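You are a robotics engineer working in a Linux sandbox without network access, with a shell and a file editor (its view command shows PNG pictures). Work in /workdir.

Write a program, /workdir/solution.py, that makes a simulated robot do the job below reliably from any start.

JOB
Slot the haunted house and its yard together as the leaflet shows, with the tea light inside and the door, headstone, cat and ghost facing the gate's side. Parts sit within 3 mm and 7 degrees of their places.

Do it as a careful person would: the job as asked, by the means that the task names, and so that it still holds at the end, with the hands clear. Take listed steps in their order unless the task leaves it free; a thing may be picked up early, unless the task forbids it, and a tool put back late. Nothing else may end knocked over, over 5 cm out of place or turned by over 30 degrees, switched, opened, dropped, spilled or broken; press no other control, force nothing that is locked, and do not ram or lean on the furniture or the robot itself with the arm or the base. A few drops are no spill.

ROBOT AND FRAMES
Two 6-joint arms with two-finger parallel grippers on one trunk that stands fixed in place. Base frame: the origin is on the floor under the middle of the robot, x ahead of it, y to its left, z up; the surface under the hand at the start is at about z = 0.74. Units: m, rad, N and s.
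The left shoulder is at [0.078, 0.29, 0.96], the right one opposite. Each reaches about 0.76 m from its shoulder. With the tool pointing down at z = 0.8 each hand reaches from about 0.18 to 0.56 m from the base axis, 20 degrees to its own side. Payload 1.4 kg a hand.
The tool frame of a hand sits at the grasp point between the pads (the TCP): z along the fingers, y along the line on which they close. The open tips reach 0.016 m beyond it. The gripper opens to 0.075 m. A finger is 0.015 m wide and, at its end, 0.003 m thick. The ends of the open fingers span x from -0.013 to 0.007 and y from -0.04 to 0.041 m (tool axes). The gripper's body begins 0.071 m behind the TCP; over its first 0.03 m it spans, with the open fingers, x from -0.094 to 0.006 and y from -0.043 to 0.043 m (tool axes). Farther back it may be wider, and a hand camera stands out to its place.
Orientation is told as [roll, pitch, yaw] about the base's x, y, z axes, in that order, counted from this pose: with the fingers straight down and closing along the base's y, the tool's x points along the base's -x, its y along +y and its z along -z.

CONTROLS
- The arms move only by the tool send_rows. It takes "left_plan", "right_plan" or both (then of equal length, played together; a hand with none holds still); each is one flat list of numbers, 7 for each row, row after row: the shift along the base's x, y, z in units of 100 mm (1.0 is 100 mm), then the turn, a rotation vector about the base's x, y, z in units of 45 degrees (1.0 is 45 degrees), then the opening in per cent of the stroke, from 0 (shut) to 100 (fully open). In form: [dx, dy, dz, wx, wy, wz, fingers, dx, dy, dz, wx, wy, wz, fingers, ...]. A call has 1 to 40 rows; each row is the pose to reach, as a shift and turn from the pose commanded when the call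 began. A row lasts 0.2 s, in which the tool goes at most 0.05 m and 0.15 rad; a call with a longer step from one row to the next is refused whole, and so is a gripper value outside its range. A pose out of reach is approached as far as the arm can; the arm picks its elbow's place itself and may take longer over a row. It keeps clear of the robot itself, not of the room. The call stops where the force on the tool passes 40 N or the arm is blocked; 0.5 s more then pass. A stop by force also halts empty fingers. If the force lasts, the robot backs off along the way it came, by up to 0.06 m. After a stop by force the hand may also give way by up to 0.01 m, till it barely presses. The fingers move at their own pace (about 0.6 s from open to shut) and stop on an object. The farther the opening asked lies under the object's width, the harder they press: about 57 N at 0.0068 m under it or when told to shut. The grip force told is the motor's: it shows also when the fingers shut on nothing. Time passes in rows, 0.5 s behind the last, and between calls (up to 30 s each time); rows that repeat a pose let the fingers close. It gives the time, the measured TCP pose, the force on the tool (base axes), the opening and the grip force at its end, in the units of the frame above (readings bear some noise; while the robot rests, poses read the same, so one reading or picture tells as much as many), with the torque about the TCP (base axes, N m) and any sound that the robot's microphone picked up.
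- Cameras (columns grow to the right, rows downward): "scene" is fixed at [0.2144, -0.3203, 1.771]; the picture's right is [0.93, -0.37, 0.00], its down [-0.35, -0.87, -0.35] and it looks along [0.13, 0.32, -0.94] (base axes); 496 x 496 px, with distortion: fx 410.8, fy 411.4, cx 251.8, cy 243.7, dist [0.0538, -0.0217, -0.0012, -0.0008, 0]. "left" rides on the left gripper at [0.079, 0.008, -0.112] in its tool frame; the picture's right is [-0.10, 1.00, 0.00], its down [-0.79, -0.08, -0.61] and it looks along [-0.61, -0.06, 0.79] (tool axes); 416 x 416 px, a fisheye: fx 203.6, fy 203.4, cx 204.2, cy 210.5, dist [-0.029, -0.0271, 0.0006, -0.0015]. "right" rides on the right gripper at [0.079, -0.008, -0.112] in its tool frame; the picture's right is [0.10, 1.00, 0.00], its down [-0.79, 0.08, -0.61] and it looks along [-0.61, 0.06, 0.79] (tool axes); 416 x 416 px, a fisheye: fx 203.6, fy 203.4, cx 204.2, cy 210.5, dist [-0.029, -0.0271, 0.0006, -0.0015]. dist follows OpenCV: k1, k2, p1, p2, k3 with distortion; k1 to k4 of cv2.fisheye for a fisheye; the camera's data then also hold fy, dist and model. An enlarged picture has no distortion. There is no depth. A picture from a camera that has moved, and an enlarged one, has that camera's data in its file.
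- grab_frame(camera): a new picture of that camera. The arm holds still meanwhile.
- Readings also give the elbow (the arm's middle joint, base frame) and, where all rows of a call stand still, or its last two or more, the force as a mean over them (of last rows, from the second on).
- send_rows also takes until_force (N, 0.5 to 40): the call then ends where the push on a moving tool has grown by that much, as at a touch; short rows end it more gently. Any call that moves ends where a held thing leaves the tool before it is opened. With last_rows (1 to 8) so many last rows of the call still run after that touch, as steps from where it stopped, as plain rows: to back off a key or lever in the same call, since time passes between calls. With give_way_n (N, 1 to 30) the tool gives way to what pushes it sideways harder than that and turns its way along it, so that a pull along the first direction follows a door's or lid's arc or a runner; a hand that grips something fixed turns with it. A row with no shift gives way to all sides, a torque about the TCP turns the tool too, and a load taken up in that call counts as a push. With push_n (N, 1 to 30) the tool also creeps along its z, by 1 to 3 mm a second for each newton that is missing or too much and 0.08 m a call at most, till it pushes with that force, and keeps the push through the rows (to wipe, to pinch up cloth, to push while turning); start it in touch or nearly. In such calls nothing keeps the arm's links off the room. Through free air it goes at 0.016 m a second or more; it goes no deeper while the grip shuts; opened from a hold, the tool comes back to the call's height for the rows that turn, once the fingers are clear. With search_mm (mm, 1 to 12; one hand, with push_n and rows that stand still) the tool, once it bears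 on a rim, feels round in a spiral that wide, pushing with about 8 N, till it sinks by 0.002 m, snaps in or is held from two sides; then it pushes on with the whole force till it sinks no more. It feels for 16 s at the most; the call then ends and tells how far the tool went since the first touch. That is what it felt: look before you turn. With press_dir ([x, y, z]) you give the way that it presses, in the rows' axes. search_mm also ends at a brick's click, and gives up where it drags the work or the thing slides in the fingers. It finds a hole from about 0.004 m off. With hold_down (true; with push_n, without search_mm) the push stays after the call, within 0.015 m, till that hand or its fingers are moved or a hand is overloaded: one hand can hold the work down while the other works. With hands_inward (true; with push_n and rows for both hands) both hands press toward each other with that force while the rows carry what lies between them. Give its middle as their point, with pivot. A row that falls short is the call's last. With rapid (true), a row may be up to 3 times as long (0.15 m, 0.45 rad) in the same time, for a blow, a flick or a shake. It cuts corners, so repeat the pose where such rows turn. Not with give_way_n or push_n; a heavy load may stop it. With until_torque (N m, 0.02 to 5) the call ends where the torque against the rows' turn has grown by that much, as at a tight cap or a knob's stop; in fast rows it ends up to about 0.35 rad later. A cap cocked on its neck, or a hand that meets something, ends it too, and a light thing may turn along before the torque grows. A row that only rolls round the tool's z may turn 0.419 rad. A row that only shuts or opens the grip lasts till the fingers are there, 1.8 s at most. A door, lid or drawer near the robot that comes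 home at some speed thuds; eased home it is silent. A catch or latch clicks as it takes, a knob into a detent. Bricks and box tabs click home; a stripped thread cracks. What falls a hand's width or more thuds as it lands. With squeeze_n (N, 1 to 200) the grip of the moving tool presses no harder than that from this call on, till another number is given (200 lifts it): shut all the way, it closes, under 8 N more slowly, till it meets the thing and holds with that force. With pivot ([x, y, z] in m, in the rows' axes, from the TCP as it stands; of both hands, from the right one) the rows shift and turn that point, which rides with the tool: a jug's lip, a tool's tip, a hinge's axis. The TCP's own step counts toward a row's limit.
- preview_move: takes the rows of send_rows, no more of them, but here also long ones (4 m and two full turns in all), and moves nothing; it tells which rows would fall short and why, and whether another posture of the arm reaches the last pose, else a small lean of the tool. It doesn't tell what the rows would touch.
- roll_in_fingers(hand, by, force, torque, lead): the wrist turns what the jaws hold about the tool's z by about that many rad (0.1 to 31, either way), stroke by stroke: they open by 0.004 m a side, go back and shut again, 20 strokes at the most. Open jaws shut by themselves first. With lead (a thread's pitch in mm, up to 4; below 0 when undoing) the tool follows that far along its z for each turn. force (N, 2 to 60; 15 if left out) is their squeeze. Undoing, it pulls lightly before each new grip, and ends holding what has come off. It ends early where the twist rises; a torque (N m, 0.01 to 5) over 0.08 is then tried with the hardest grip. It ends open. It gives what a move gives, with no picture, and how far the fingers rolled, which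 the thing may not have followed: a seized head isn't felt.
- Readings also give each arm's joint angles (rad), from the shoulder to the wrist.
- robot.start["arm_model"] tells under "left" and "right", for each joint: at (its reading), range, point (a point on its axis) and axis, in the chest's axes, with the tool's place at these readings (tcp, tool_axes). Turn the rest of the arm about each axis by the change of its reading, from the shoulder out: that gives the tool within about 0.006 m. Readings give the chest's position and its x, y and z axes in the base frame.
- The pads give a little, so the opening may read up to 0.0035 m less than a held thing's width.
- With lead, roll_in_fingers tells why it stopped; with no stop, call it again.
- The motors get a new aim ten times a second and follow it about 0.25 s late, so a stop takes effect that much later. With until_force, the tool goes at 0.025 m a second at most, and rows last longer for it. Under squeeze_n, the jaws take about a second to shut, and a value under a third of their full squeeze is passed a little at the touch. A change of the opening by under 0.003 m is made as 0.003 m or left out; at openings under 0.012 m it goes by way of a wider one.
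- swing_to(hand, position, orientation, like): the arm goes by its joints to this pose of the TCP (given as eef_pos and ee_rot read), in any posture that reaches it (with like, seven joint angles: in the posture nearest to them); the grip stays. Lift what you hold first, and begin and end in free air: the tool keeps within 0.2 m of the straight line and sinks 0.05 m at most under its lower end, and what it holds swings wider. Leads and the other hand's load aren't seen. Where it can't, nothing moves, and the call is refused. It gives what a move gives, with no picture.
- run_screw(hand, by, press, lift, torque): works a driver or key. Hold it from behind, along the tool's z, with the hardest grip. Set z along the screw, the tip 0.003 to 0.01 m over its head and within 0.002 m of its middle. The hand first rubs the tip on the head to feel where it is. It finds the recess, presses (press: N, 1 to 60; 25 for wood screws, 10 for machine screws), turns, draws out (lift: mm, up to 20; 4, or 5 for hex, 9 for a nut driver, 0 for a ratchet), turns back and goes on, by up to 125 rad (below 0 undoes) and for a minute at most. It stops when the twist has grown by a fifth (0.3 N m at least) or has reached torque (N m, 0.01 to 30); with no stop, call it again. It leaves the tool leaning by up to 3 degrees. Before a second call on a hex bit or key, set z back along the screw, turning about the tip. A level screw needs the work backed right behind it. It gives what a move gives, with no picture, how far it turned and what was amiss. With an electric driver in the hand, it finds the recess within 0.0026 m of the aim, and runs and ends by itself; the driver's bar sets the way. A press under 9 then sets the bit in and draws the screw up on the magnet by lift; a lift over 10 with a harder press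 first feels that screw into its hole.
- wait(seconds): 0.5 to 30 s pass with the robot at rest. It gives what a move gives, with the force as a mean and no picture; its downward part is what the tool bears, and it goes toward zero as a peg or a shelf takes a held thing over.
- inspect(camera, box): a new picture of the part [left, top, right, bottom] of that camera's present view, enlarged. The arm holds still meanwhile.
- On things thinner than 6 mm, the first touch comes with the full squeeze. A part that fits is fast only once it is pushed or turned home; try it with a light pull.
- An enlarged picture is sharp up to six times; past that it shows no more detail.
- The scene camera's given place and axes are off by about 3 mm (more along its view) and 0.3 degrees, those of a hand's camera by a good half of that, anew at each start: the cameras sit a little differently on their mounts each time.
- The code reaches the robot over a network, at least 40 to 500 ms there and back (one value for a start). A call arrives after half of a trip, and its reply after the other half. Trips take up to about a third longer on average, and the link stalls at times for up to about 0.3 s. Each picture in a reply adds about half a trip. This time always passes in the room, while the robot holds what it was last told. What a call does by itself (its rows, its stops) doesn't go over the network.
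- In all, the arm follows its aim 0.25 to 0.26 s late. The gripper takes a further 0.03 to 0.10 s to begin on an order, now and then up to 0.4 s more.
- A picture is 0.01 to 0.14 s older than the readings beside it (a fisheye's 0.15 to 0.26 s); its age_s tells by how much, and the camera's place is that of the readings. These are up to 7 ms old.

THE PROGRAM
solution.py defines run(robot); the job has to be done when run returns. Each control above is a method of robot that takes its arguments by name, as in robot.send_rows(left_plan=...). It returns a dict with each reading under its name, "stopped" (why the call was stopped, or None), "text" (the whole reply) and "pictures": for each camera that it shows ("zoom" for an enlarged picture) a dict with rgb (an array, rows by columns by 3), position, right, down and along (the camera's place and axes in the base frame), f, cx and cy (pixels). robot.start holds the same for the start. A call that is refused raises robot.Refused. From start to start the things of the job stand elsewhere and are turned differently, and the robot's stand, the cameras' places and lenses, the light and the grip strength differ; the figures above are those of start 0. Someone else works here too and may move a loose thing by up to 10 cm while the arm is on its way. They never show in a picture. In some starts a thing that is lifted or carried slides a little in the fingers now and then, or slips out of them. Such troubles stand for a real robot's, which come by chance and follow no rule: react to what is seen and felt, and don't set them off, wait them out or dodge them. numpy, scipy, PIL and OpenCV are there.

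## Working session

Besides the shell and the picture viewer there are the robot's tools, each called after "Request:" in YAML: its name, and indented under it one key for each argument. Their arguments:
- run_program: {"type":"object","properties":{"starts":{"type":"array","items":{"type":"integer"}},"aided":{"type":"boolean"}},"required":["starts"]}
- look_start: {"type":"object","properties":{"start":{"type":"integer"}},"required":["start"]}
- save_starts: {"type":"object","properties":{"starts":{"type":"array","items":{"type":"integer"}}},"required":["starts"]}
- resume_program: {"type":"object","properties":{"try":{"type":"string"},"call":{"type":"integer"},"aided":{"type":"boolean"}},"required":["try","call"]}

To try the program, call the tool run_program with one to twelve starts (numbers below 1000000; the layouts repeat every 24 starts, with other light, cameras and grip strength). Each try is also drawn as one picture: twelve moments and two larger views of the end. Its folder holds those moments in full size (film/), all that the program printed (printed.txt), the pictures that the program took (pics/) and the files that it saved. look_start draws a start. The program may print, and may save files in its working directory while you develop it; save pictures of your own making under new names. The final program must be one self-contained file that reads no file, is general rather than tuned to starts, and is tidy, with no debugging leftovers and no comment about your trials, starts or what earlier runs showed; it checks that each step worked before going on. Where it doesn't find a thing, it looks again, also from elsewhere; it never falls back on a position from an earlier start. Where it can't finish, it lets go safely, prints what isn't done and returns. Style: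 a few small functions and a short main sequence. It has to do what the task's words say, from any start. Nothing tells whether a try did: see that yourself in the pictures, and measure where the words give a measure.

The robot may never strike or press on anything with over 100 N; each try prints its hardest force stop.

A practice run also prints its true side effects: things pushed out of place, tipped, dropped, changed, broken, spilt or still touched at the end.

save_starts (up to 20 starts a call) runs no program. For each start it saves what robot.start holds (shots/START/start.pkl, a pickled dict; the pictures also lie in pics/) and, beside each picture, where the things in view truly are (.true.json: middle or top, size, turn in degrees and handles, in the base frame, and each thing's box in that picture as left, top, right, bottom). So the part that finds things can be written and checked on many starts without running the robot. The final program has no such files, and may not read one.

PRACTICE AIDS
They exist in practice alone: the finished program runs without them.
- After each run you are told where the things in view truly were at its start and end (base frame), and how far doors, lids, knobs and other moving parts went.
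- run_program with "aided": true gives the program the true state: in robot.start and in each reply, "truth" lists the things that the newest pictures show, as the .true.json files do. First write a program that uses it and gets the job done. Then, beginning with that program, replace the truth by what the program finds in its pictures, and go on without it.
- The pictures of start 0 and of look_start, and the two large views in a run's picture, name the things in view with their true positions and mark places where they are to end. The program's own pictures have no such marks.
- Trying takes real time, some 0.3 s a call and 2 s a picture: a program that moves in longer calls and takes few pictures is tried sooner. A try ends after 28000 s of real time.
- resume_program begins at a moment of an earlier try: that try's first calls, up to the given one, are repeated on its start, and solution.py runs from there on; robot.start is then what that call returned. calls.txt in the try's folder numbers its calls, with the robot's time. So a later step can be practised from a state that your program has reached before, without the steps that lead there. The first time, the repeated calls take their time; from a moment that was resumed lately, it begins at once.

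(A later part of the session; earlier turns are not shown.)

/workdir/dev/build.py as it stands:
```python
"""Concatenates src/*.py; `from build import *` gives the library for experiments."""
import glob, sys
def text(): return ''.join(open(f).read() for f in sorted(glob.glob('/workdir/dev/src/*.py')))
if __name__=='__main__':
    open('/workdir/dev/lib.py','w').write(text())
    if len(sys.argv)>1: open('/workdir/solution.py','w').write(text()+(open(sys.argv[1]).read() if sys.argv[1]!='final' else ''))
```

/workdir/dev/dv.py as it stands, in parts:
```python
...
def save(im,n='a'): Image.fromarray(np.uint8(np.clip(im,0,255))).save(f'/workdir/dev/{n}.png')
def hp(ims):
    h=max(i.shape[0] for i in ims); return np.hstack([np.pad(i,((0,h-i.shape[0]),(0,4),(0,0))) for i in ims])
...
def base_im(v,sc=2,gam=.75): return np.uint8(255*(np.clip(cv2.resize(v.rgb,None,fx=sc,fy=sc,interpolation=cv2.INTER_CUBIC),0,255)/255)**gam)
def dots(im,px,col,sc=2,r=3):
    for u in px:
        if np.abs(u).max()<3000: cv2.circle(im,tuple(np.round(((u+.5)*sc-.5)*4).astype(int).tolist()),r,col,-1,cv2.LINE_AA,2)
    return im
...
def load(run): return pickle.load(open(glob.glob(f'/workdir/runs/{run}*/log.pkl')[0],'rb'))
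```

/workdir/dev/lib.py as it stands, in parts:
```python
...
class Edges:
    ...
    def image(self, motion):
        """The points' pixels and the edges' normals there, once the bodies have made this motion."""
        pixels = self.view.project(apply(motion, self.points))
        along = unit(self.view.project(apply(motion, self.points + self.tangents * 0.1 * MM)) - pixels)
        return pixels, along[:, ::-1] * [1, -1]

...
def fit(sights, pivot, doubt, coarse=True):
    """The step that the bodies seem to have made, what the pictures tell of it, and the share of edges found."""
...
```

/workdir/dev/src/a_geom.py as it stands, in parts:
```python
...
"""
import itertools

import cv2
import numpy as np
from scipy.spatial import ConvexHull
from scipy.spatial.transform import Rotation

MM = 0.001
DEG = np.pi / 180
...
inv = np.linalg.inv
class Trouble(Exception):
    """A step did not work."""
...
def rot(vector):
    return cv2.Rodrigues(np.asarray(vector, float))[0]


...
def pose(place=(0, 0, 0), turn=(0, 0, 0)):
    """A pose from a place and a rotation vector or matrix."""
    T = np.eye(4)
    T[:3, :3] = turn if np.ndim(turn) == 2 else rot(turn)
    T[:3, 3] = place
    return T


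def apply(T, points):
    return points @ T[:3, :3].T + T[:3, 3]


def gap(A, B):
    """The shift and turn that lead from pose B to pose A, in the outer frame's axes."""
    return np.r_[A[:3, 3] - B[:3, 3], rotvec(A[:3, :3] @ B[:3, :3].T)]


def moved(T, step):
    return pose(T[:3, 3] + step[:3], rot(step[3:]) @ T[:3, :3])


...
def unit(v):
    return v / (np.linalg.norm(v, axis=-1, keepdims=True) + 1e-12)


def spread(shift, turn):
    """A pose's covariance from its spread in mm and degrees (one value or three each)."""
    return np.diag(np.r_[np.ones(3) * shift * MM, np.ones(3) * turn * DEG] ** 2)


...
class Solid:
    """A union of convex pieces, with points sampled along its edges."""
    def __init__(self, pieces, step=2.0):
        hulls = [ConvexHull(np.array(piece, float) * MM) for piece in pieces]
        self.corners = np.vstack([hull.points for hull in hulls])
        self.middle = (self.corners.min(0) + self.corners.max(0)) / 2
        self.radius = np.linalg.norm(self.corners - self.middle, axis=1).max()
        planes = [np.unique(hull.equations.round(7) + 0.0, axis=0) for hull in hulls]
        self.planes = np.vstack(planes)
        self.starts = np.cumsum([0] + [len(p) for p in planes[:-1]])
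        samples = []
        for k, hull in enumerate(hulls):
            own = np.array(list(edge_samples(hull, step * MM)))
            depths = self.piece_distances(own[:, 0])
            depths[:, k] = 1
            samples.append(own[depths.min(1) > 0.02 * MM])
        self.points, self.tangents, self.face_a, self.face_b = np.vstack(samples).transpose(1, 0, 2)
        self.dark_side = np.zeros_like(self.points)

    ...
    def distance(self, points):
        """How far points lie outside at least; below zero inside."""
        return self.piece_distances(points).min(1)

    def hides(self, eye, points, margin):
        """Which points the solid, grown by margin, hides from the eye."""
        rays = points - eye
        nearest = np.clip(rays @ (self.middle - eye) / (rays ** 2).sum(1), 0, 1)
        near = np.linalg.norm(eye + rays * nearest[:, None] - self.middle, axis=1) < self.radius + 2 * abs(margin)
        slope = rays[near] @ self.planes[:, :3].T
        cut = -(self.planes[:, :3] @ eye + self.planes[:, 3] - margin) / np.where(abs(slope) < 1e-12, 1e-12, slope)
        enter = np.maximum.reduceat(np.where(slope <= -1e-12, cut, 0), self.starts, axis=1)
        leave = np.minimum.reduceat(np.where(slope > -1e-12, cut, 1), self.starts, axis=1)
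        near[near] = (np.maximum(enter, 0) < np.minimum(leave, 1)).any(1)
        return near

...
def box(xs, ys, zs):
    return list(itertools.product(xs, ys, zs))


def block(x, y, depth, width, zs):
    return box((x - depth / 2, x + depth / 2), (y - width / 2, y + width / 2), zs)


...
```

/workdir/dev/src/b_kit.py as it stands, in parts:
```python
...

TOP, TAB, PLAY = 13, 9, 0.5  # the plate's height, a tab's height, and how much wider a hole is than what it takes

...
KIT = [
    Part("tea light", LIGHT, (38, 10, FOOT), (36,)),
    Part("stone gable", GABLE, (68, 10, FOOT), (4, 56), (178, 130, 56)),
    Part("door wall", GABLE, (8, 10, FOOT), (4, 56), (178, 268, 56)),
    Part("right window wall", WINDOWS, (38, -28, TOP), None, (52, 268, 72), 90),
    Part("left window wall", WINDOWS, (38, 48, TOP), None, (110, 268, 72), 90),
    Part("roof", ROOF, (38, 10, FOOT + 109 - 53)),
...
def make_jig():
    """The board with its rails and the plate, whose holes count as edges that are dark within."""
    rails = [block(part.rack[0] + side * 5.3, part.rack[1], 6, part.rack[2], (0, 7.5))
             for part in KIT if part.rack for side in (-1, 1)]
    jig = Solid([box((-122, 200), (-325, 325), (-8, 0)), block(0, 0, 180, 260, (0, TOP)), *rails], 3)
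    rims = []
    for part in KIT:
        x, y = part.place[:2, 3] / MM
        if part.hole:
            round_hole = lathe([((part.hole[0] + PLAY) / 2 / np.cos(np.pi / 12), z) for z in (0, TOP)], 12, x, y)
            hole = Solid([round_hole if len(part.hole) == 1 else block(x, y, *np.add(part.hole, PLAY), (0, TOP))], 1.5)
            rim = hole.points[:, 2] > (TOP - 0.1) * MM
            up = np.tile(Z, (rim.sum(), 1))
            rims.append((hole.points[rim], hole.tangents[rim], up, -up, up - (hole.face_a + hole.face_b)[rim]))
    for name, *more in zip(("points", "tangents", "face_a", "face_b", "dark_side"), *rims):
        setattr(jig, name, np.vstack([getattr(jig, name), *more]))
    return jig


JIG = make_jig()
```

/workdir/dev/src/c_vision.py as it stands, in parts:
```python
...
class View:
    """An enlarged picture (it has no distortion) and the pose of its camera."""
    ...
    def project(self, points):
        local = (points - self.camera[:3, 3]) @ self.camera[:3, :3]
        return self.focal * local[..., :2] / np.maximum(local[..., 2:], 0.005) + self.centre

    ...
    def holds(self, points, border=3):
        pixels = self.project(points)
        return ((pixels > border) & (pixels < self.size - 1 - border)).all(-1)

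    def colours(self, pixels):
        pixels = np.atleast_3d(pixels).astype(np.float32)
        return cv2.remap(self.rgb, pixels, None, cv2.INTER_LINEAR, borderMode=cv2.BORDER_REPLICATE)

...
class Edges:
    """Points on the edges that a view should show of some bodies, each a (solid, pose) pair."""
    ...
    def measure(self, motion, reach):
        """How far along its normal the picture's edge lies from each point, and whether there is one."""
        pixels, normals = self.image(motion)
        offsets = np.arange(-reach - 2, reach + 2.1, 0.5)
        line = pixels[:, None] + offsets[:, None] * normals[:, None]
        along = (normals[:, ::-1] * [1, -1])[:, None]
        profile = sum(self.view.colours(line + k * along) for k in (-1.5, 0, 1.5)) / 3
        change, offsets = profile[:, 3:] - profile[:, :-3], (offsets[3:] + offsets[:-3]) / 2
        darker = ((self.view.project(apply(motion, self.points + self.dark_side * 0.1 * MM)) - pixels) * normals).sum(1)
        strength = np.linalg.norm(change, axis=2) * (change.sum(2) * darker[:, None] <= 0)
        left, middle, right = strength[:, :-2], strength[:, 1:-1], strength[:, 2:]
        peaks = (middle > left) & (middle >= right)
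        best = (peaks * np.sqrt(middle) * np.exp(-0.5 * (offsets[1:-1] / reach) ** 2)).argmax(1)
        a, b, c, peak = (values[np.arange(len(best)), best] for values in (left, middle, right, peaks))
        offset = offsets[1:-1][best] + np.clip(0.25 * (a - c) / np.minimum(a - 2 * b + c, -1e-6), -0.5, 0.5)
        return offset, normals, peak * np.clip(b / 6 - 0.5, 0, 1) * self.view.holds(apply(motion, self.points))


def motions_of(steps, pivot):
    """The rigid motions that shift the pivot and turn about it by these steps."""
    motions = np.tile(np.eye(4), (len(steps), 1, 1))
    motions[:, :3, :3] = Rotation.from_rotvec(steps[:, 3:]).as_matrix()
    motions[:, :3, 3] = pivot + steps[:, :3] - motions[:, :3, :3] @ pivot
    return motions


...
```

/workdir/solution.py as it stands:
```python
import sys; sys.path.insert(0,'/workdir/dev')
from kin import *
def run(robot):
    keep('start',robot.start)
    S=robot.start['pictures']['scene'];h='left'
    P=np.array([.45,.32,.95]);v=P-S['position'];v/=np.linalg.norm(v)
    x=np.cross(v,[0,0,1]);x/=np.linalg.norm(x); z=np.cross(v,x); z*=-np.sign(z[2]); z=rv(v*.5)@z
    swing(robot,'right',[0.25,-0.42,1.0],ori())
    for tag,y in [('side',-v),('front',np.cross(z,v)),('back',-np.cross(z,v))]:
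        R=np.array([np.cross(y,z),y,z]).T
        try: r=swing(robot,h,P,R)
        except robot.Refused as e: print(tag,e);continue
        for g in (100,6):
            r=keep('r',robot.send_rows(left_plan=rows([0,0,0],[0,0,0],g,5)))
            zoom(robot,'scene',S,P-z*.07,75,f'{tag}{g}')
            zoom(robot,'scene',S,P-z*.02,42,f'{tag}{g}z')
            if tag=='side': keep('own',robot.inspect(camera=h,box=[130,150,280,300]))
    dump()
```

View /workdir/dev/a.png

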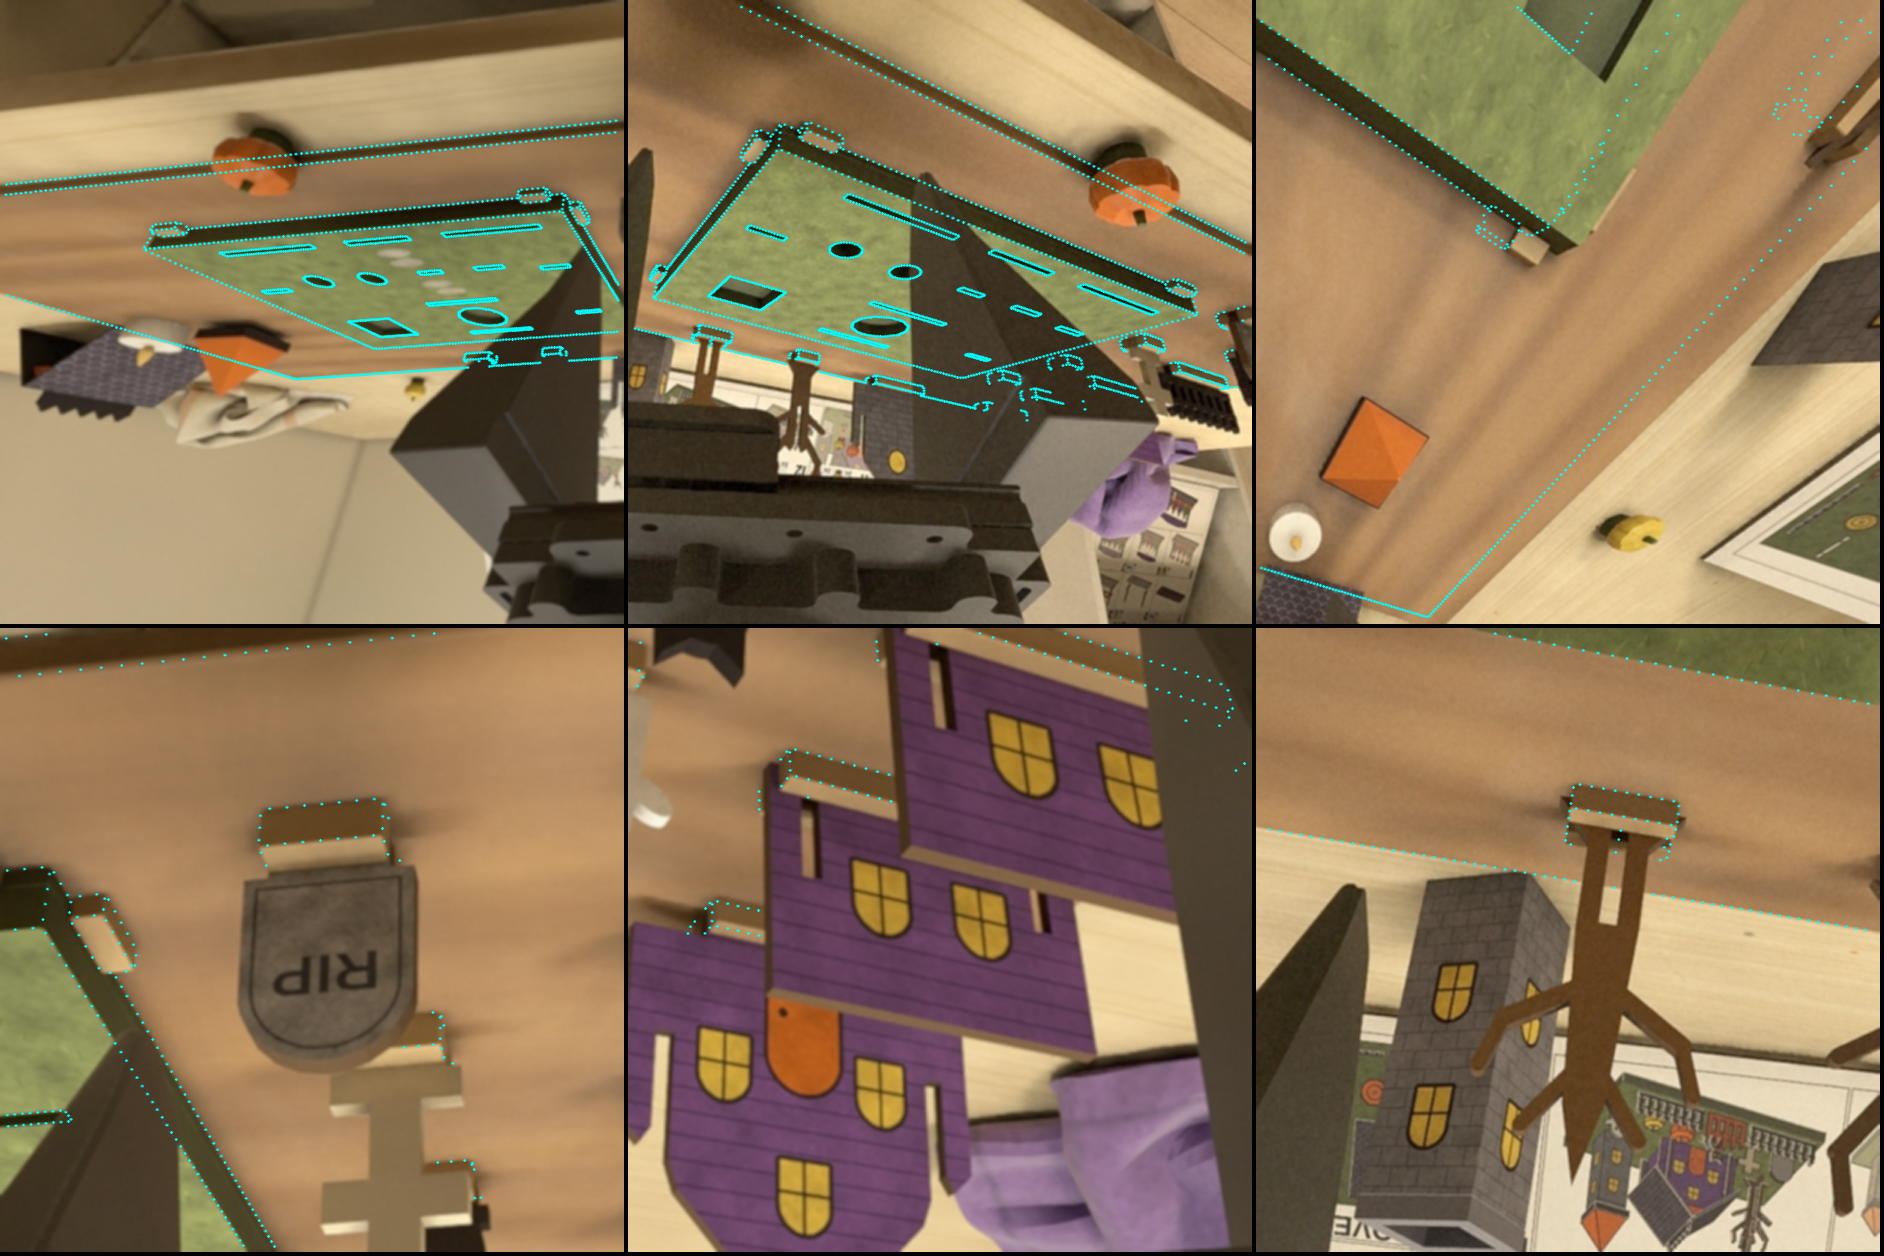

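```bash
cd /workdir/dev/src; python3 - <<'E'
import re
s=open('b_kit.py').read()
s=s.replace("TOP, TAB, PLAY = 13, 9, 0.5","TOP, TAB, PLAY = 13, 9, 0.4").replace("(52, 268, 72)","(52, 268, 76)").replace("(110, 268, 72)","(110, 268, 76)")
s=s.replace("side * 5.3","side * 5.2").replace('''    jig = Solid([box((-122, 200), (-325, 325), (-8, 0)), block(0, 0, 180, 260, (0, TOP)), *rails], 3)
''','''    stops = [block(a * x, b * y, *size, (0, 4.7)) for a in (-1, 1) for b in (-1, 1)
             for x, y, size in ((93.5, 114, (6, 16)), (74, 133.5, (16, 6)))]
    jig = Solid([box((-130, 199), (-329, 329), (-8, -0.05)), block(0, 0, 180, 260, (0, TOP)), *rails, *stops], 3)
''')
open('b_kit.py','w').write(s)
E
cat > d_arm.py <<'E'


# ---------------------------------------------------------------- the arms

DOWN = np.diag([-1.0, 1, -1])
LIMITS = np.array([[-2.583, 3.019], [-1.536, 2.059], [0.035, 3.054], [-1.536, 1.536], [0.035, 3.107], [-2.059, 2.059]])
FRICTION = np.array([6, 22, -18, 15, 9, 11]) * 1e-3  # how far each joint lags its command; signed to cancel at the tool
STROKE = 75 * MM
FINGER = Solid([[(x, y, z) for z, back, thick in levels for x in (6.5, back) for y in (0, thick)] for levels in (
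    [(16, -5, 3), (-5, -22, 7)], [(-5, -22, 7), (-30, -45, 14)], [(-30, -45, 14), (-52, -94, 22), (-68, -94, 22)])], 3)
OTHER_FINGER = Solid([piece * [1, -1, 1] for piece in FINGER.pieces], 3)
PALM = Solid([box((-95, 7), (-47, 47), (-68, -85)), box((-95, -15), (-29, 29), (-85, -200))], 5)
CAMERA = Solid([box((-15, 102), (-22, 22), (-100, -140))], 5)
WRIST = Solid([box((-35, 35), (-38, 38), (-30, 110))], 8)
FOREARM = Solid([box((-30, 245), (-35, 35), (20, 95))], 12)


def fingers(tool, opening):
    return [(FINGER, tool @ pose(Y * opening / 2)), (OTHER_FINGER, tool @ pose(-Y * opening / 2))]


def gripper(tool, opening):
    return [*fingers(tool, opening), (PALM, tool), (CAMERA, tool)]


def camera_pose(picture):
    return pose(picture["position"], np.array([picture["right"], picture["down"], picture["along"]]).T)


def enlarge(robot, name, lens, camera, points):
    """An enlarged picture that covers these points; lens is a plain picture of that camera."""
    local = apply(inv(camera), points)
    off_axis = np.arctan2(np.hypot(local[:, 0], local[:, 1]), local[:, 2])
    radius = np.minimum(off_axis, 0.95) if lens.get("model") == "fisheye" else np.tan(np.minimum(off_axis, 1.2))
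    size = len(lens["rgb"])
    pixels = np.clip(unit(local[:, :2]) * radius[:, None] * lens["f"] + [lens["cx"], lens["cy"]], 0, size)
    half = np.clip(np.ptp(pixels, axis=0).max() / 2, size / 12, size / 2)
    middle = np.clip((pixels.min(0) + pixels.max(0)) / 2, half, size - half)
    return robot.inspect(camera=name, box=[int(v) for v in (*(middle - half), *(middle + half))])["pictures"]["zoom"]


class Arm:
    """One arm. It learns from its camera how far the hand truly lies from where the motors read it."""

    def __init__(self, robot, name):
        self.robot, self.name, self.side = robot, name, 1 if name == "left" else -1
        self.stand = np.eye(4)  # the robot's base in the job's frame
        self.lessons, self.weights = [], None
        self.lens = robot.start["pictures"][name]
        self.take(robot.start)
        self.mount = inv(self.frames(self.read)[-1]) @ camera_pose(self.lens)
        self.aim, self.opening = self.read, STROKE

    def frames(self, q):
        """The frames of the six joints and of the tool."""
        s, quarter = self.side, np.pi / 2
        links = [((0.06, 0.3 * s, 0.96), -s * q[0] * Z), ((0.02, 0, 0), q[1] * Y), ((0, 0, 0.264), (q[2] - quarter) * Y),
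                 ((0.245, 0, 0.06), (q[3] - quarter) * Y), ((0, 0, -0.074), s * (q[4] - quarter) * X),
                 ((0, 0, 0), s * q[5] * Z), ((-0.044, 0, -0.1663), DOWN)]
        return list(itertools.accumulate([self.stand] + [pose(*link) for link in links], np.matmul))[1:]

    def joints_for(self, tool):
        """The joint angles that the motors read at this pose, or None out of reach."""
        tool = inv(self.stand) @ tool
        R = tool[:3, :3] @ DOWN
        wrist = tool[:3, 3] + R @ [0.044, 0, 0.1663] - [0.06, 0.3 * self.side, 0.96]
        heading = np.arctan2(wrist[1], wrist[0])
        R = rot(-heading * Z) @ R
        pitch = np.arctan2(R[0, 2], R[2, 2])
        out, up = np.hypot(*wrist[:2]) - 0.02 + 0.074 * np.sin(pitch), wrist[2] + 0.074 * np.cos(pitch)
        upper, lower = 0.264, np.hypot(0.245, 0.06)
        cos = (out ** 2 + up ** 2 - upper ** 2 - lower ** 2) / (2 * upper * lower)
        if abs(cos) >= 1:
            return None
        shoulder = np.arctan2(out, up) - np.arctan2(lower * np.sqrt(1 - cos ** 2), upper + lower * cos)
        elbow = np.arccos(cos) + np.arctan2(0.06, 0.245)
        return np.array([-self.side * heading, shoulder, elbow, pitch - shoulder - elbow + np.pi,
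                         np.pi / 2 - self.side * np.arcsin(R[1, 2]), self.side * np.arctan2(R[1, 0], R[1, 1])])

    # The hand's error is a Gaussian process: smooth errors of the joints, and fixed ones of the stand and the camera.

    def levers(self, q):
        """How errors of the joints, and of the stand and the camera's mount, move the tool."""
        *joints, tool = self.frames(q)
        axes = np.array([frame[:3, k] for frame, k in zip(joints, (2, 1, 1, 1, 0, 2))])
        arms = tool[:3, 3] - np.array([frame[:3, 3] for frame in joints])
        fixed = np.zeros((6, 9))
        fixed[:3, :3], fixed[:3, 3:6], fixed[3:, 6:] = np.eye(3) * 6 * MM, tool[:3, :3] * 2 * MM, tool[:3, :3] * 0.005
        return np.c_[np.cross(axes, arms), axes].T, fixed, tool

    @staticmethod
    def likeness(a, b):
        apart = ((a[..., None, :] - b) ** 2).sum(-1)
        return 0.03 ** 2 + 0.01 ** 2 * np.exp(-apart / 2) + 0.002 ** 2 * np.exp(-apart / 0.1)

    def learn(self, seen, doubt):
        joints, fixed, tool = self.levers(self.read)
        noise = doubt + joints @ joints.T * 0.001 ** 2
        self.lessons = self.lessons[-59:] + [(self.read, joints, fixed, gap(seen, tool), noise)]
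        qs, joints, fixed, errors, noises = map(np.array, zip(*self.lessons))
        joints, fixed = joints.reshape(-1, 6), fixed.reshape(-1, 9)
        alike = joints @ joints.T * np.kron(self.likeness(qs, qs), np.ones((6, 6))) + fixed @ fixed.T
        inverse = inv(alike + block_diag(*noises))
        self.weights = qs, joints, fixed, inverse, inverse @ errors.ravel()

    def expected(self, q, with_doubt=False):
        """Where the tool truly is when the motors read q."""
        joints, fixed, tool = self.levers(q)
        doubt = joints @ joints.T * (self.likeness(q, q[None]) + 0.001 ** 2) + fixed @ fixed.T
        if self.weights:
            qs, all_joints, all_fixed, inverse, weights = self.weights
            alike = joints @ all_joints.T * np.repeat(self.likeness(q, qs), 6) + fixed @ all_fixed.T
            tool = moved(tool, alike @ weights)
            doubt = doubt - alike @ inverse @ alike.T if with_doubt else None
        return (tool, doubt) if with_doubt else tool

    def solve(self, tool, margin=0.04):
        """The joint angles that truly put the tool at this pose, or None."""
        q = self.read
        for _ in range(3):
            found = self.joints_for(moved(tool, gap(self.frames(q)[-1], self.expected(q))))
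            q = found if found is not None else self.joints_for(pose(self.frames(q)[1][:3, 3] * 0.1 + tool[:3, 3] * 0.9,
                                                                     tool[:3, :3]))
            if q is None:
                return None
        within = (q > LIMITS[:, 0] + margin).all() and (q < LIMITS[:, 1] - margin).all() and q[2] > 0.24 + 5 * margin
        return q if found is not None and within else None

    def bodies(self, q, opening):
        """The solids of hand, wrist and forearm."""
        frames, tool = self.frames(q), self.expected(q)
        return [*gripper(tool, opening), (WRIST, tool @ inv(frames[6]) @ frames[4]), (FOREARM, frames[2])]

    def take(self, reply):
        """Notes a reply's readings."""
        R = Rotation.from_euler("xyz", reply[self.name + "_ee_rot"]).as_matrix() @ DOWN
        read = self.joints_for(self.stand @ pose(reply[self.name + "_eef_pos"], R))
        coarse = np.delete(reply[self.name + "_joint angles"], 2)
        self.read = read if read is not None and abs(read - coarse).max() < 0.01 else coarse
        self.width = reply[self.name + "_grip_width"]
        self.tool, self.doubt = self.expected(self.read, True)

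    def play(self, path, opening=None, **options):
        """Sends joint angles as rows. Returns whether they ran to their end."""
        self.opening = self.opening if opening is None else opening
        for first in range(0, len(path), 40):
            start, rows = inv(self.stand) @ self.frames(self.aim)[-1], []
            for q in path[first:first + 40]:
                step = gap(inv(self.stand) @ self.frames(q)[-1], start)
                rows += [*step[:3] * 10, *step[3:] * 4 / np.pi, 100 * self.opening / STROKE]
            reply = self.robot.send_rows(**{self.name + "_plan": [float(v) for v in rows]}, **options)
            self.aim, self.stopped = q, reply["stopped"]
            self.take(reply)
            if self.stopped:
                self.aim = self.read
                return False
        return True

    def between(self, a, b, pace):
        """Rows from a to b through the joints' space, the tool going at most pace a row."""
        way = [self.frames(a + (b - a) * share)[-1] for share in np.linspace(0, 1, 7)]
        longest = max(np.linalg.norm(gap(*pair).reshape(2, 3), axis=1) @ [1, 0.35] for pair in zip(way, way[1:]))
        count = max(1, int(np.ceil(6 * longest / pace)))
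        return [a + (b - a) * (k + 1) / count for k in range(count)]

    def shaken(self, path, strength=1.0, fade=0):
        """The path with a slight tremble that keeps the joints from sticking, and some rows in which it fades."""
        sizes = [strength] * len(path) + list(np.linspace(1.3 * strength, 0.4, fade))
        path = [*path, *[path[-1]] * fade]
        return [q + FRICTION * size * (-1) ** k for k, (q, size) in enumerate(zip(path, sizes))] + [path[-1]]

    def picture(self, points):
        return View(enlarge(self.robot, self.name, self.lens, self.tool @ self.mount, points), self.tool @ self.mount)
E
python3 - <<'E'
s=open('/workdir/dev/src/a_geom.py').read()
s=s.replace("from scipy.spatial import ConvexHull\n","from scipy.linalg import block_diag\nfrom scipy.spatial import ConvexHull\n")
s=s.replace("""        hulls = [ConvexHull(np.array(piece, float) * MM) for piece in pieces]
""","""        self.pieces = [np.array(piece, float) for piece in pieces]
        hulls = [ConvexHull(piece * MM) for piece in self.pieces]
""")
open('/workdir/dev/src/a_geom.py','w').write(s)
E
cat > e_world.py <<'E'


# ---------------------------------------------------------------- the work as it stands

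TABLE = -8 * MM


def clearance(bodies, obstacles, enough):
    """The least distance between two lists of bodies (roughly), counted up to enough."""
    least = enough
    for solid, T in bodies:
        centre = apply(T, solid.middle)
        for other, U in obstacles:
            if np.linalg.norm(centre - apply(U, other.middle)) < solid.radius + other.radius + least:
                M = inv(U) @ T
                least = min(least, other.nearest(apply(M, solid.points), least))
                if other is not JIG:
                    least = min(least, solid.nearest(apply(inv(M), other.points), least))
    return least


class Work:
    """The robot, its cameras and what is known of every part."""

    def __init__(self, robot):
        self.robot = robot
        self.arms = [Arm(robot, "left"), Arm(robot, "right")]
        self.lens = robot.start["pictures"]["scene"]
        self.camera = camera_pose(self.lens)
        self.parts = copy.deepcopy(KIT, {id(part.solid): part.solid for part in KIT})

    def bodies(self, *but):
        return [(part.solid, part.pose) for part in self.parts if part.pose is not None and part not in but]

    def park(self, arm):
        reply = self.robot.swing_to(hand=arm.name, position=[0.25, 0.42 * arm.side, 1.0], orientation=[0, 0, 0])
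        arm.take(reply)
        arm.aim = arm.joints_for(arm.stand @ pose([0.25, 0.42 * arm.side, 1.0], DOWN))

    def scene(self, points):
        return View(enlarge(self.robot, "scene", self.lens, self.camera, points), self.camera)

    def find_board(self):
        """Finds the green plate with the scene camera, and makes its frame the frame of all that follows."""
        view = self.scene(np.array(box((0.15, 0.7), (-0.3, 0.3), (0.76,))))
        xs, ys = np.meshgrid(np.arange(0.1, 0.8, 0.002), np.arange(-0.45, 0.45, 0.002), indexing="ij")
        ground = np.dstack([xs, ys, np.full_like(xs, 0.74 - TABLE + TOP * MM)])
        red, green, blue = np.log(view.colours(view.project(ground)) + 8).transpose(2, 0, 1)
        greenness = np.minimum(green - red, (green - blue) / 2)
        greenness = np.float32(np.clip(greenness - np.median(greenness), 0, 0.2) * view.holds(ground))
        best = (-np.inf,)
        for turn in np.arange(-44, 45, 2):
            shape = np.zeros((181, 181), np.float32)
            for size, weight in (((150, 110), -1), ((130, 90), 1)):
                cv2.fillConvexPoly(shape, np.int32(cv2.boxPoints(((90, 90), size, float(-turn)))), weight)
            match = cv2.filter2D(greenness, -1, shape, borderType=cv2.BORDER_CONSTANT)
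            best = max(best, (match.max(), turn, match.argmax()))
        board = pose(ground.reshape(-1, 3)[best[2]] - Z * TOP * MM, Z * best[1] * DEG)
        doubt = spread((6, 6, 8), (0.4, 0.4, 2))
        for _ in range(2):
            view = self.scene(apply(board, np.array(box((-0.14, 0.2), (-0.2, 0.34), (0,)))))
            racked = [(solid, board @ T, MM) for solid, T in self.bodies()]
            step, _, found = fit([Edges(view, [(JIG, board)], racked)], board[:3, 3], doubt)
            board = moved(board, step)
            if found > 0.45:
                break
        else:
            raise Trouble("the board is not to be seen")
        self.camera = inv(board) @ self.camera
        for arm in self.arms:
            arm.stand = inv(pose(board[:3, 3], Z * np.arctan2(board[1, 0], board[0, 0])))
            arm.tool, arm.doubt = arm.expected(arm.read, True)
        return found

    def locate(self, arm, points, hiding=()):
        """Takes a picture of these points with the arm's camera, and finds the hand's pose from the jig's edges."""
        view = arm.picture(points)
        others = [(*body, 3 * MM) for body in gripper(arm.tool, arm.width)[:3]]
        others += [(*body, MM) for body in (*self.bodies(), *hiding)]
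        pivot = arm.tool[:3, 3]
        step, told, found = fit([Edges(view, [(JIG, np.eye(4))], others)], pivot, arm.doubt * 2)
        if found > 0.45:
            arm.tool = inv(motions_of(step[None], pivot)[0]) @ arm.tool
            arm.learn(arm.tool, inv(told + inv(arm.doubt) * 0.01))
            arm.doubt = inv(told + inv(arm.doubt))
            view.camera = arm.tool @ arm.mount
        view.found, view.step = found, step
        return view
E
python3 - <<'E'
s=open('/workdir/dev/src/a_geom.py').read()
s=s.replace("import itertools\n","import copy\nimport itertools\n")
s=s.replace('''    def hides(self''','''    def nearest(self, points, enough):
        """The least distance of the points, counted up to enough."""
        near = points[(abs(points - self.middle) < self.reach + enough).all(1)]
        return min(enough, self.distance(near).min()) if len(near) else enough

    def hides(self''')
s=s.replace('''        self.radius = np''','''        self.reach = self.corners.max(0) - self.middle
        self.radius = np''')
open('/workdir/dev/src/a_geom.py','w').write(s)
E
cd ..; cat > rec.py <<'E'

import pickle,sys,time
np.set_printoptions(precision=3,suppress=True,linewidth=170)
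LOG=[]
def mmdeg(s): return ' '.join(f'{x:6.2f}' for x in np.r_[s[:3]/MM,s[3:]/DEG])
def keepv(tag,v,**k):
    LOG.append(dict(tag=tag,rgb=np.uint8(v.raw['rgb']),f=v.focal,cx=v.centre[0],cy=v.centre[1],camera=v.camera.copy(),**k))
def dump(): pickle.dump(LOG,open('log.pkl','wb'))
_vi=View.__init__
def _init(self,picture,camera): _vi(self,picture,camera); self.raw=picture
View.__init__=_init
E
cat > e7.py <<'E'
def run(robot):
    w=Work(robot)
    for a in w.arms: w.park(a)
    print(w.find_board(),inv(w.arms[0].stand)[:3,3])
    rng=np.random.default_rng(0)
    for a in w.arms:
        s=a.side
        for i in range(26):
            while True:
                if i<2: T=pose([-.03,.03*s,.2-.04*i],rot(Z*-s*.8)@DOWN)
                else: T=pose([rng.uniform(-.1,.18),s*rng.uniform(-.1,.27),rng.uniform(.15,.2)],rot(rng.uniform(-.5,.5,3)*[1,1,0])@rot(Z*-s*rng.uniform(0,1.6))@DOWN)
                q=a.solve(T)
                if q is not None and min(clearance(a.bodies(x,STROKE),w.bodies(),.02) for x in a.between(a.aim,q,.04))>=.02: break
            t=time.time()
            a.play(a.between(a.aim,q,.045)[:-1]+a.shaken([q],1,14))
            pred=a.tool.copy();sd=np.sqrt(np.diag(a.doubt))
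            cam=a.tool@a.mount
            pts=apply(cam,np.array([[-.5,-.8,1],[.5,.25,1]]))
            t=time.time();v=w.locate(a,pts);t=time.time()-t
            print(a.name,i,f'{v.found:.2f} {t:.2f}s','|',mmdeg(gap(a.tool,pred)),'|',mmdeg(sd),'|',np.round((a.read-q)*1000))
            keepv(a.name,v,read=a.read,tool=a.tool,pred=pred,stand=a.stand,mount=a.mount,width=a.width,doubt=a.doubt,found=v.found)
        a.play(a.between(a.aim,a.solve(pose([-.03,.15*s,.22],DOWN)),.045))
        w.park(a)
    dump()
E
cat > x.sh <<'E'
#!/bin/bash
# x.sh experiment.py : builds solution.py = library + recorder + experiment
cd /workdir/dev; cat rec.py $1 > /tmp/x.py; python3 build.py /tmp/x.py; python3 -c "import ast;ast.parse(open('/workdir/solution.py').read());import lib"
E
chmod +x x.sh; time ./x.sh e7.py
```

```text
real	0m0.776s
user	0m0.901s
sys	0m0.073s
```

Request:
run_program:
  starts: [1]

```text
start 1: the program crashed; ended at 4 s after 5 calls; force stops 0; side effects: none; picture: runs/011_start1/film.png
truly, at the start (base frame, m): door wall middle [0.518, 0.153, 0.802], turned -90.0 degrees; stone gable wall middle [0.518, 0.015, 0.802], turned -90.0 degrees; window wall middle [0.45, 0.153, 0.777], turned -90.0 degrees; window wall middle [0.392, 0.153, 0.777], turned -90.0 degrees; gabled roof middle [0.496, -0.383, 0.784], turned -36.0 degrees; square tower middle [0.274, -0.29, 0.804], turned -143.0 degrees; tower spire middle [0.37, -0.32, 0.779], turned -90.0 degrees; battery tea light middle [0.375, -0.384, 0.767], turned -14.0 degrees; tree trunk middle [0.503, -0.095, 0.798], turned -90.0 degrees; tree top middle [0.5, -0.18, 0.8], turned -90.0 degrees; picket fence middle [0.33, 0.153, 0.768], turned -90.0 degrees; picket fence middle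 [0.282, 0.153, 0.768], turned -90.0 degrees; yard gate middle [0.235, 0.153, 0.775], turned -90.0 degrees; round headstone middle [0.25, 0.063, 0.77], turned -90.0 degrees; grave cross middle [0.31, 0.063, 0.773], turned -90.0 degrees; little ghost middle [0.43, 0.063, 0.773], turned -90.0 degrees
truly, at the end (base frame, m): door wall middle [0.518, 0.153, 0.802], turned -90.0 degrees; stone gable wall middle [0.518, 0.015, 0.802], turned -90.0 degrees; window wall middle [0.45, 0.153, 0.777], turned -90.0 degrees; window wall middle [0.392, 0.153, 0.777], turned -90.0 degrees; gabled roof middle [0.496, -0.383, 0.784], turned -36.0 degrees; square tower middle [0.274, -0.29, 0.804], turned -143.0 degrees; tower spire middle [0.37, -0.32, 0.779], turned -90.0 degrees; battery tea light middle [0.375, -0.384, 0.767], turned -14.0 degrees; tree trunk middle [0.503, -0.095, 0.798], turned -90.0 degrees; tree top middle [0.5, -0.18, 0.8], turned -90.0 degrees; picket fence middle [0.33, 0.153, 0.768], turned -90.0 degrees; picket fence middle [0.282, 0.153, 0.768], turned -90.0 degrees; yard gate middle [0.235, 0.153, 0.775], turned -90.0 degrees; round headstone middle [0.25, 0.063, 0.77], turned -90.0 degrees; grave cross middle [0.31, 0.063, 0.773], turned -90.0 degrees; little ghost middle [0.43, 0.063, 0.773], turned -90.0 degrees
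Traceback (most recent call last):
  File "solution.py", line 714, in run
    print(w.find_board(),inv(w.arms[0].stand)[:3,3])
          ~~~~~~~~~~~~^^
  File "solution.py", line 679, in find_board
    raise Trouble("the board is not to be seen")
<run_path>.Trouble: the board is not to be seen
```

```bash
cd /workdir/dev; ls ../runs/011_start1/pics; cat ../runs/011_start1/calls.txt | cut -c1-200; cat >> dv.py <<'E'
import json
def rpic(f):
    p=json.load(open(f[:-4]+'.json'));p={k:(np.array(v) if isinstance(v,list) else v) for k,v in p.items()};p['rgb']=np.array(Image.open(f).convert('RGB'));return p
class Replay:
    """gives back the zoom pictures of a run in order"""
    def __init__(s,run,start):
        s.start=pickle.load(open(f'/workdir/shots/{start}/start.pkl','rb'));s.files=sorted(glob.glob(f'/workdir/runs/{run}*/pics/*zoom*.png'));s.k=0
    def inspect(s,**k): s.k+=1;return {'pictures':{'zoom':rpic(s.files[min(s.k,len(s.files))-1])}}
def lview(e): return View(e,e['camera'])
E
cat > t.py <<'E'
from dv import *
import lib
R=Replay('011',1);w=Work(R)
of=lib.fit;ims=[]
def f(s,p,d):
    r=of(s,p,d);print(p,mmdeg(r[0]),r[2],len(s[0].points));v=s[0].view
    ims.append(dots(dots(base_im(v),v.project(s[0].points),(255,0,255)),s[0].image(motions_of(r[0][None],p)[0])[0],(0,255,255)));return r
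lib.fit=f
try: w.find_board()
except Trouble as e: print(e)
save(hp(ims))
E
python3 t.py
```

```text
000_left.json
000_left.png
000_right.json
000_right.png
000_scene.json
000_scene.png
003_zoom.json
003_zoom.png
004_zoom.json
004_zoom.png
005_zoom.json
005_zoom.png
1 1.5 s swing_to
2 3.0 s swing_to
3 3.1 s inspect
4 3.6 s inspect
5 4.0 s inspect
[ 0.716 -0.32   0.748]   2.16  -7.17   4.81  -0.06   0.23  -1.06 0.322489470243454 2669
[ 0.718 -0.327  0.753]  -2.13  -1.63   0.28  -0.15  -0.03  -0.62 0.3231044411659241 2653
the board is not to be seen
```

View /workdir/dev/a.png

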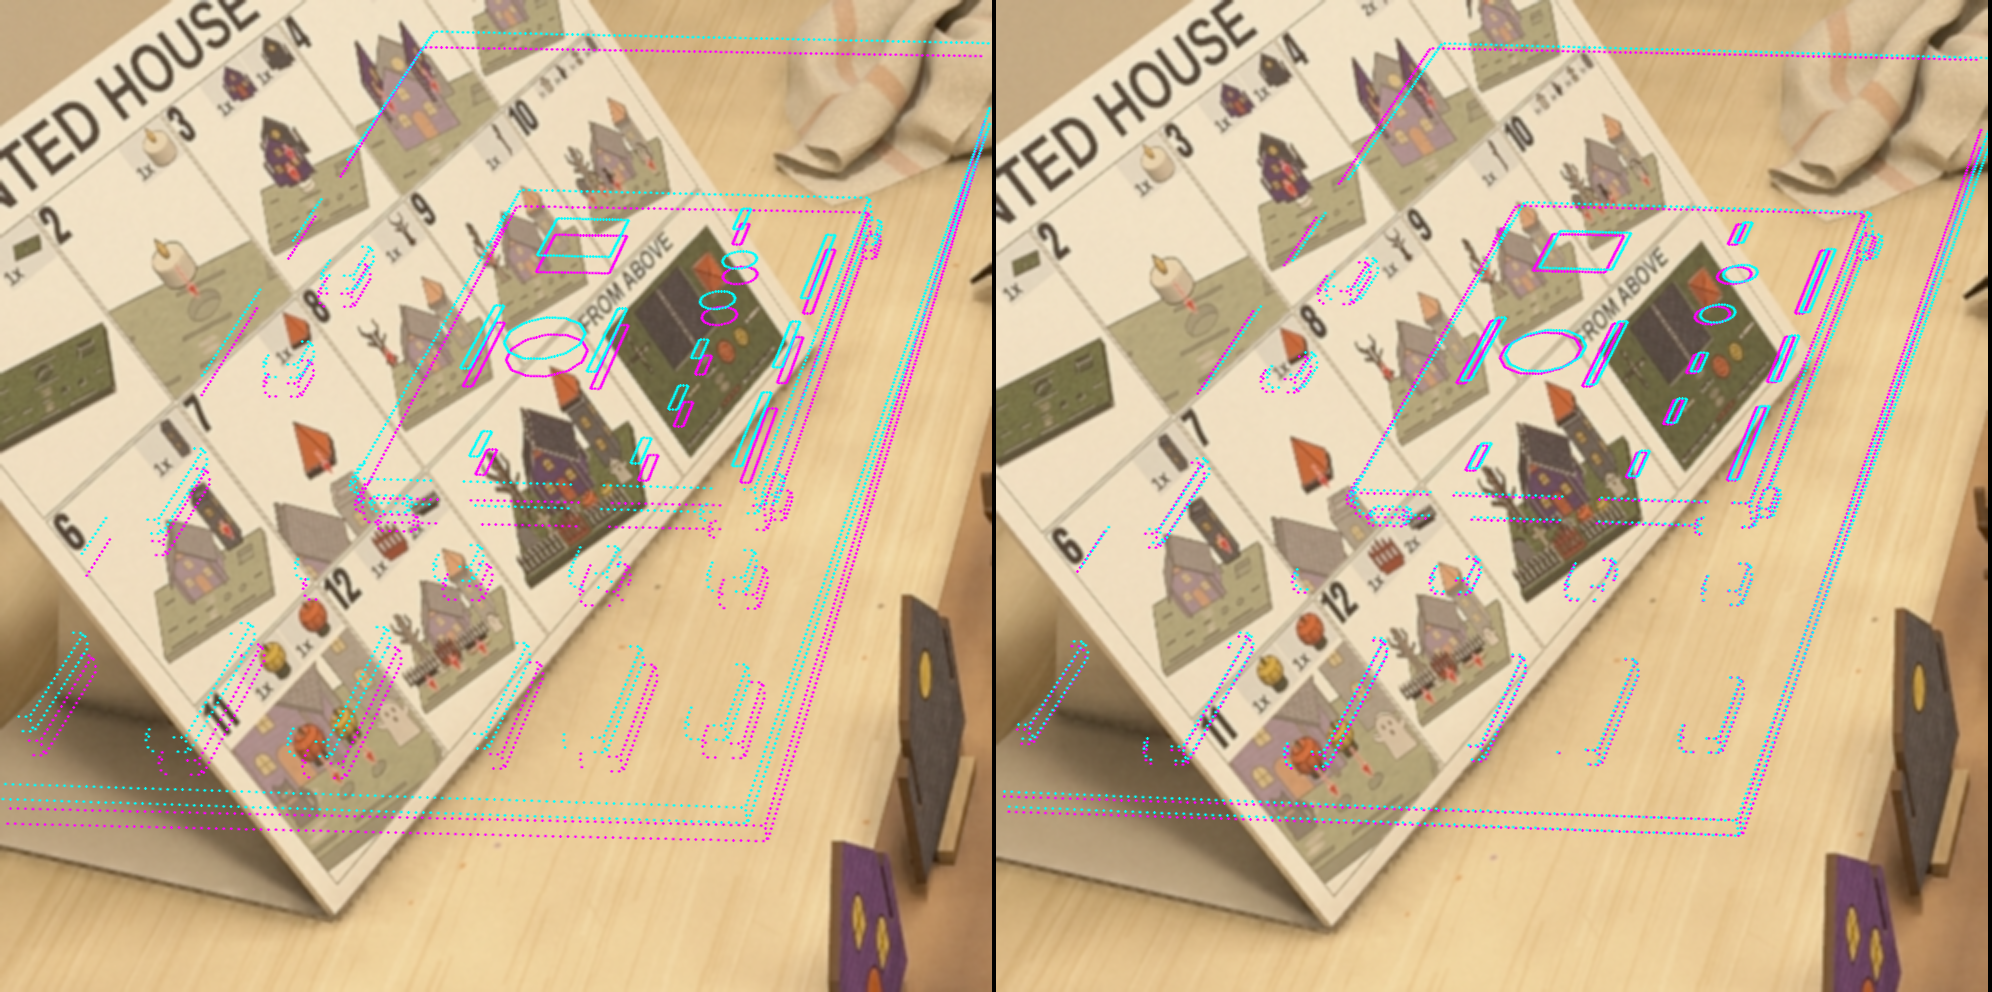

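```bash
cd /workdir/dev; python3 - <<'E'
s=open('src/e_world.py').read()
a=s.index('        red, green, blue = np.log');b=s.index('        board = pose(ground')
s=s[:a]+'''        red, green, _ = np.log(view.colours(view.project(ground)) + 8).transpose(2, 0, 1)
        best = (-np.inf,)
        for turn in np.arange(-44, 45, 2):
            plate, around = (cv2.fillConvexPoly(np.zeros((181, 181), np.float32), np.int32(
                cv2.boxPoints(((90, 90), size, float(-turn)))), 1) for size in ((130, 90), (160, 120)))
            match = cv2.filter2D(green - red, -1, plate / plate.sum() - (around - plate) / (around - plate).sum())
            best = max(best, (match.max(), turn, match.argmax()))
'''+s[b:]
open('src/e_world.py','w').write(s)
s=open('src/c_vision.py').read()
s=s.replace('''        profile = sum(self.view.colours(line + k * along) for k in (-1.5, 0, 1.5)) / 3
        change, offsets = profile[:, 3:] - profile[:, :-3], (offsets[3:] + offsets[:-3]) / 2
''','''        before, on, after = (self.view.colours(line + k * along) for k in (-1.5, 0, 1.5))
        profile, askew = (before + on + after) / 3, np.linalg.norm(after - before, axis=2)[:, 2:-3] / 2
        change, offsets = profile[:, 3:] - profile[:, :-3], (offsets[3:] + offsets[:-3]) / 2
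''').replace("peaks = (middle > left) & (middle >= right)","peaks = (middle > left) & (middle >= right) & (askew < 0.5 * middle)")
open('src/c_vision.py','w').write(s)
E
./x.sh e7.py; cat > t2.py <<'E'
from dv import *
import lib
R=Replay('011',1);w=Work(R);R.files=R.files[:1]
of=lib.fit;ims=[]
def f(s,p,d):
    t=time.time();r=of(s,p,d);print(p,mmdeg(r[0]),r[2],len(s[0].points),time.time()-t);v=s[0].view
    ims.append(dots(base_im(v),s[0].image(motions_of(r[0][None],p)[0])[0],(0,255,255),r=2));return r
lib.fit=f
try: w.find_board()
except Trouble as e: print(e)
save(hp(ims[:1]))
E
python3 t2.py
```

```text
[ 0.626 -0.236  0.748]   2.70  -0.33   0.88  -0.05  -0.00   1.23 0.2376718670129776 2690 0.16219162940979004
[ 0.629 -0.236  0.749]  -2.82  -5.37   8.60  -0.02   0.03  -0.20 0.24237556755542755 2704 0.10393810272216797
the board is not to be seen
```

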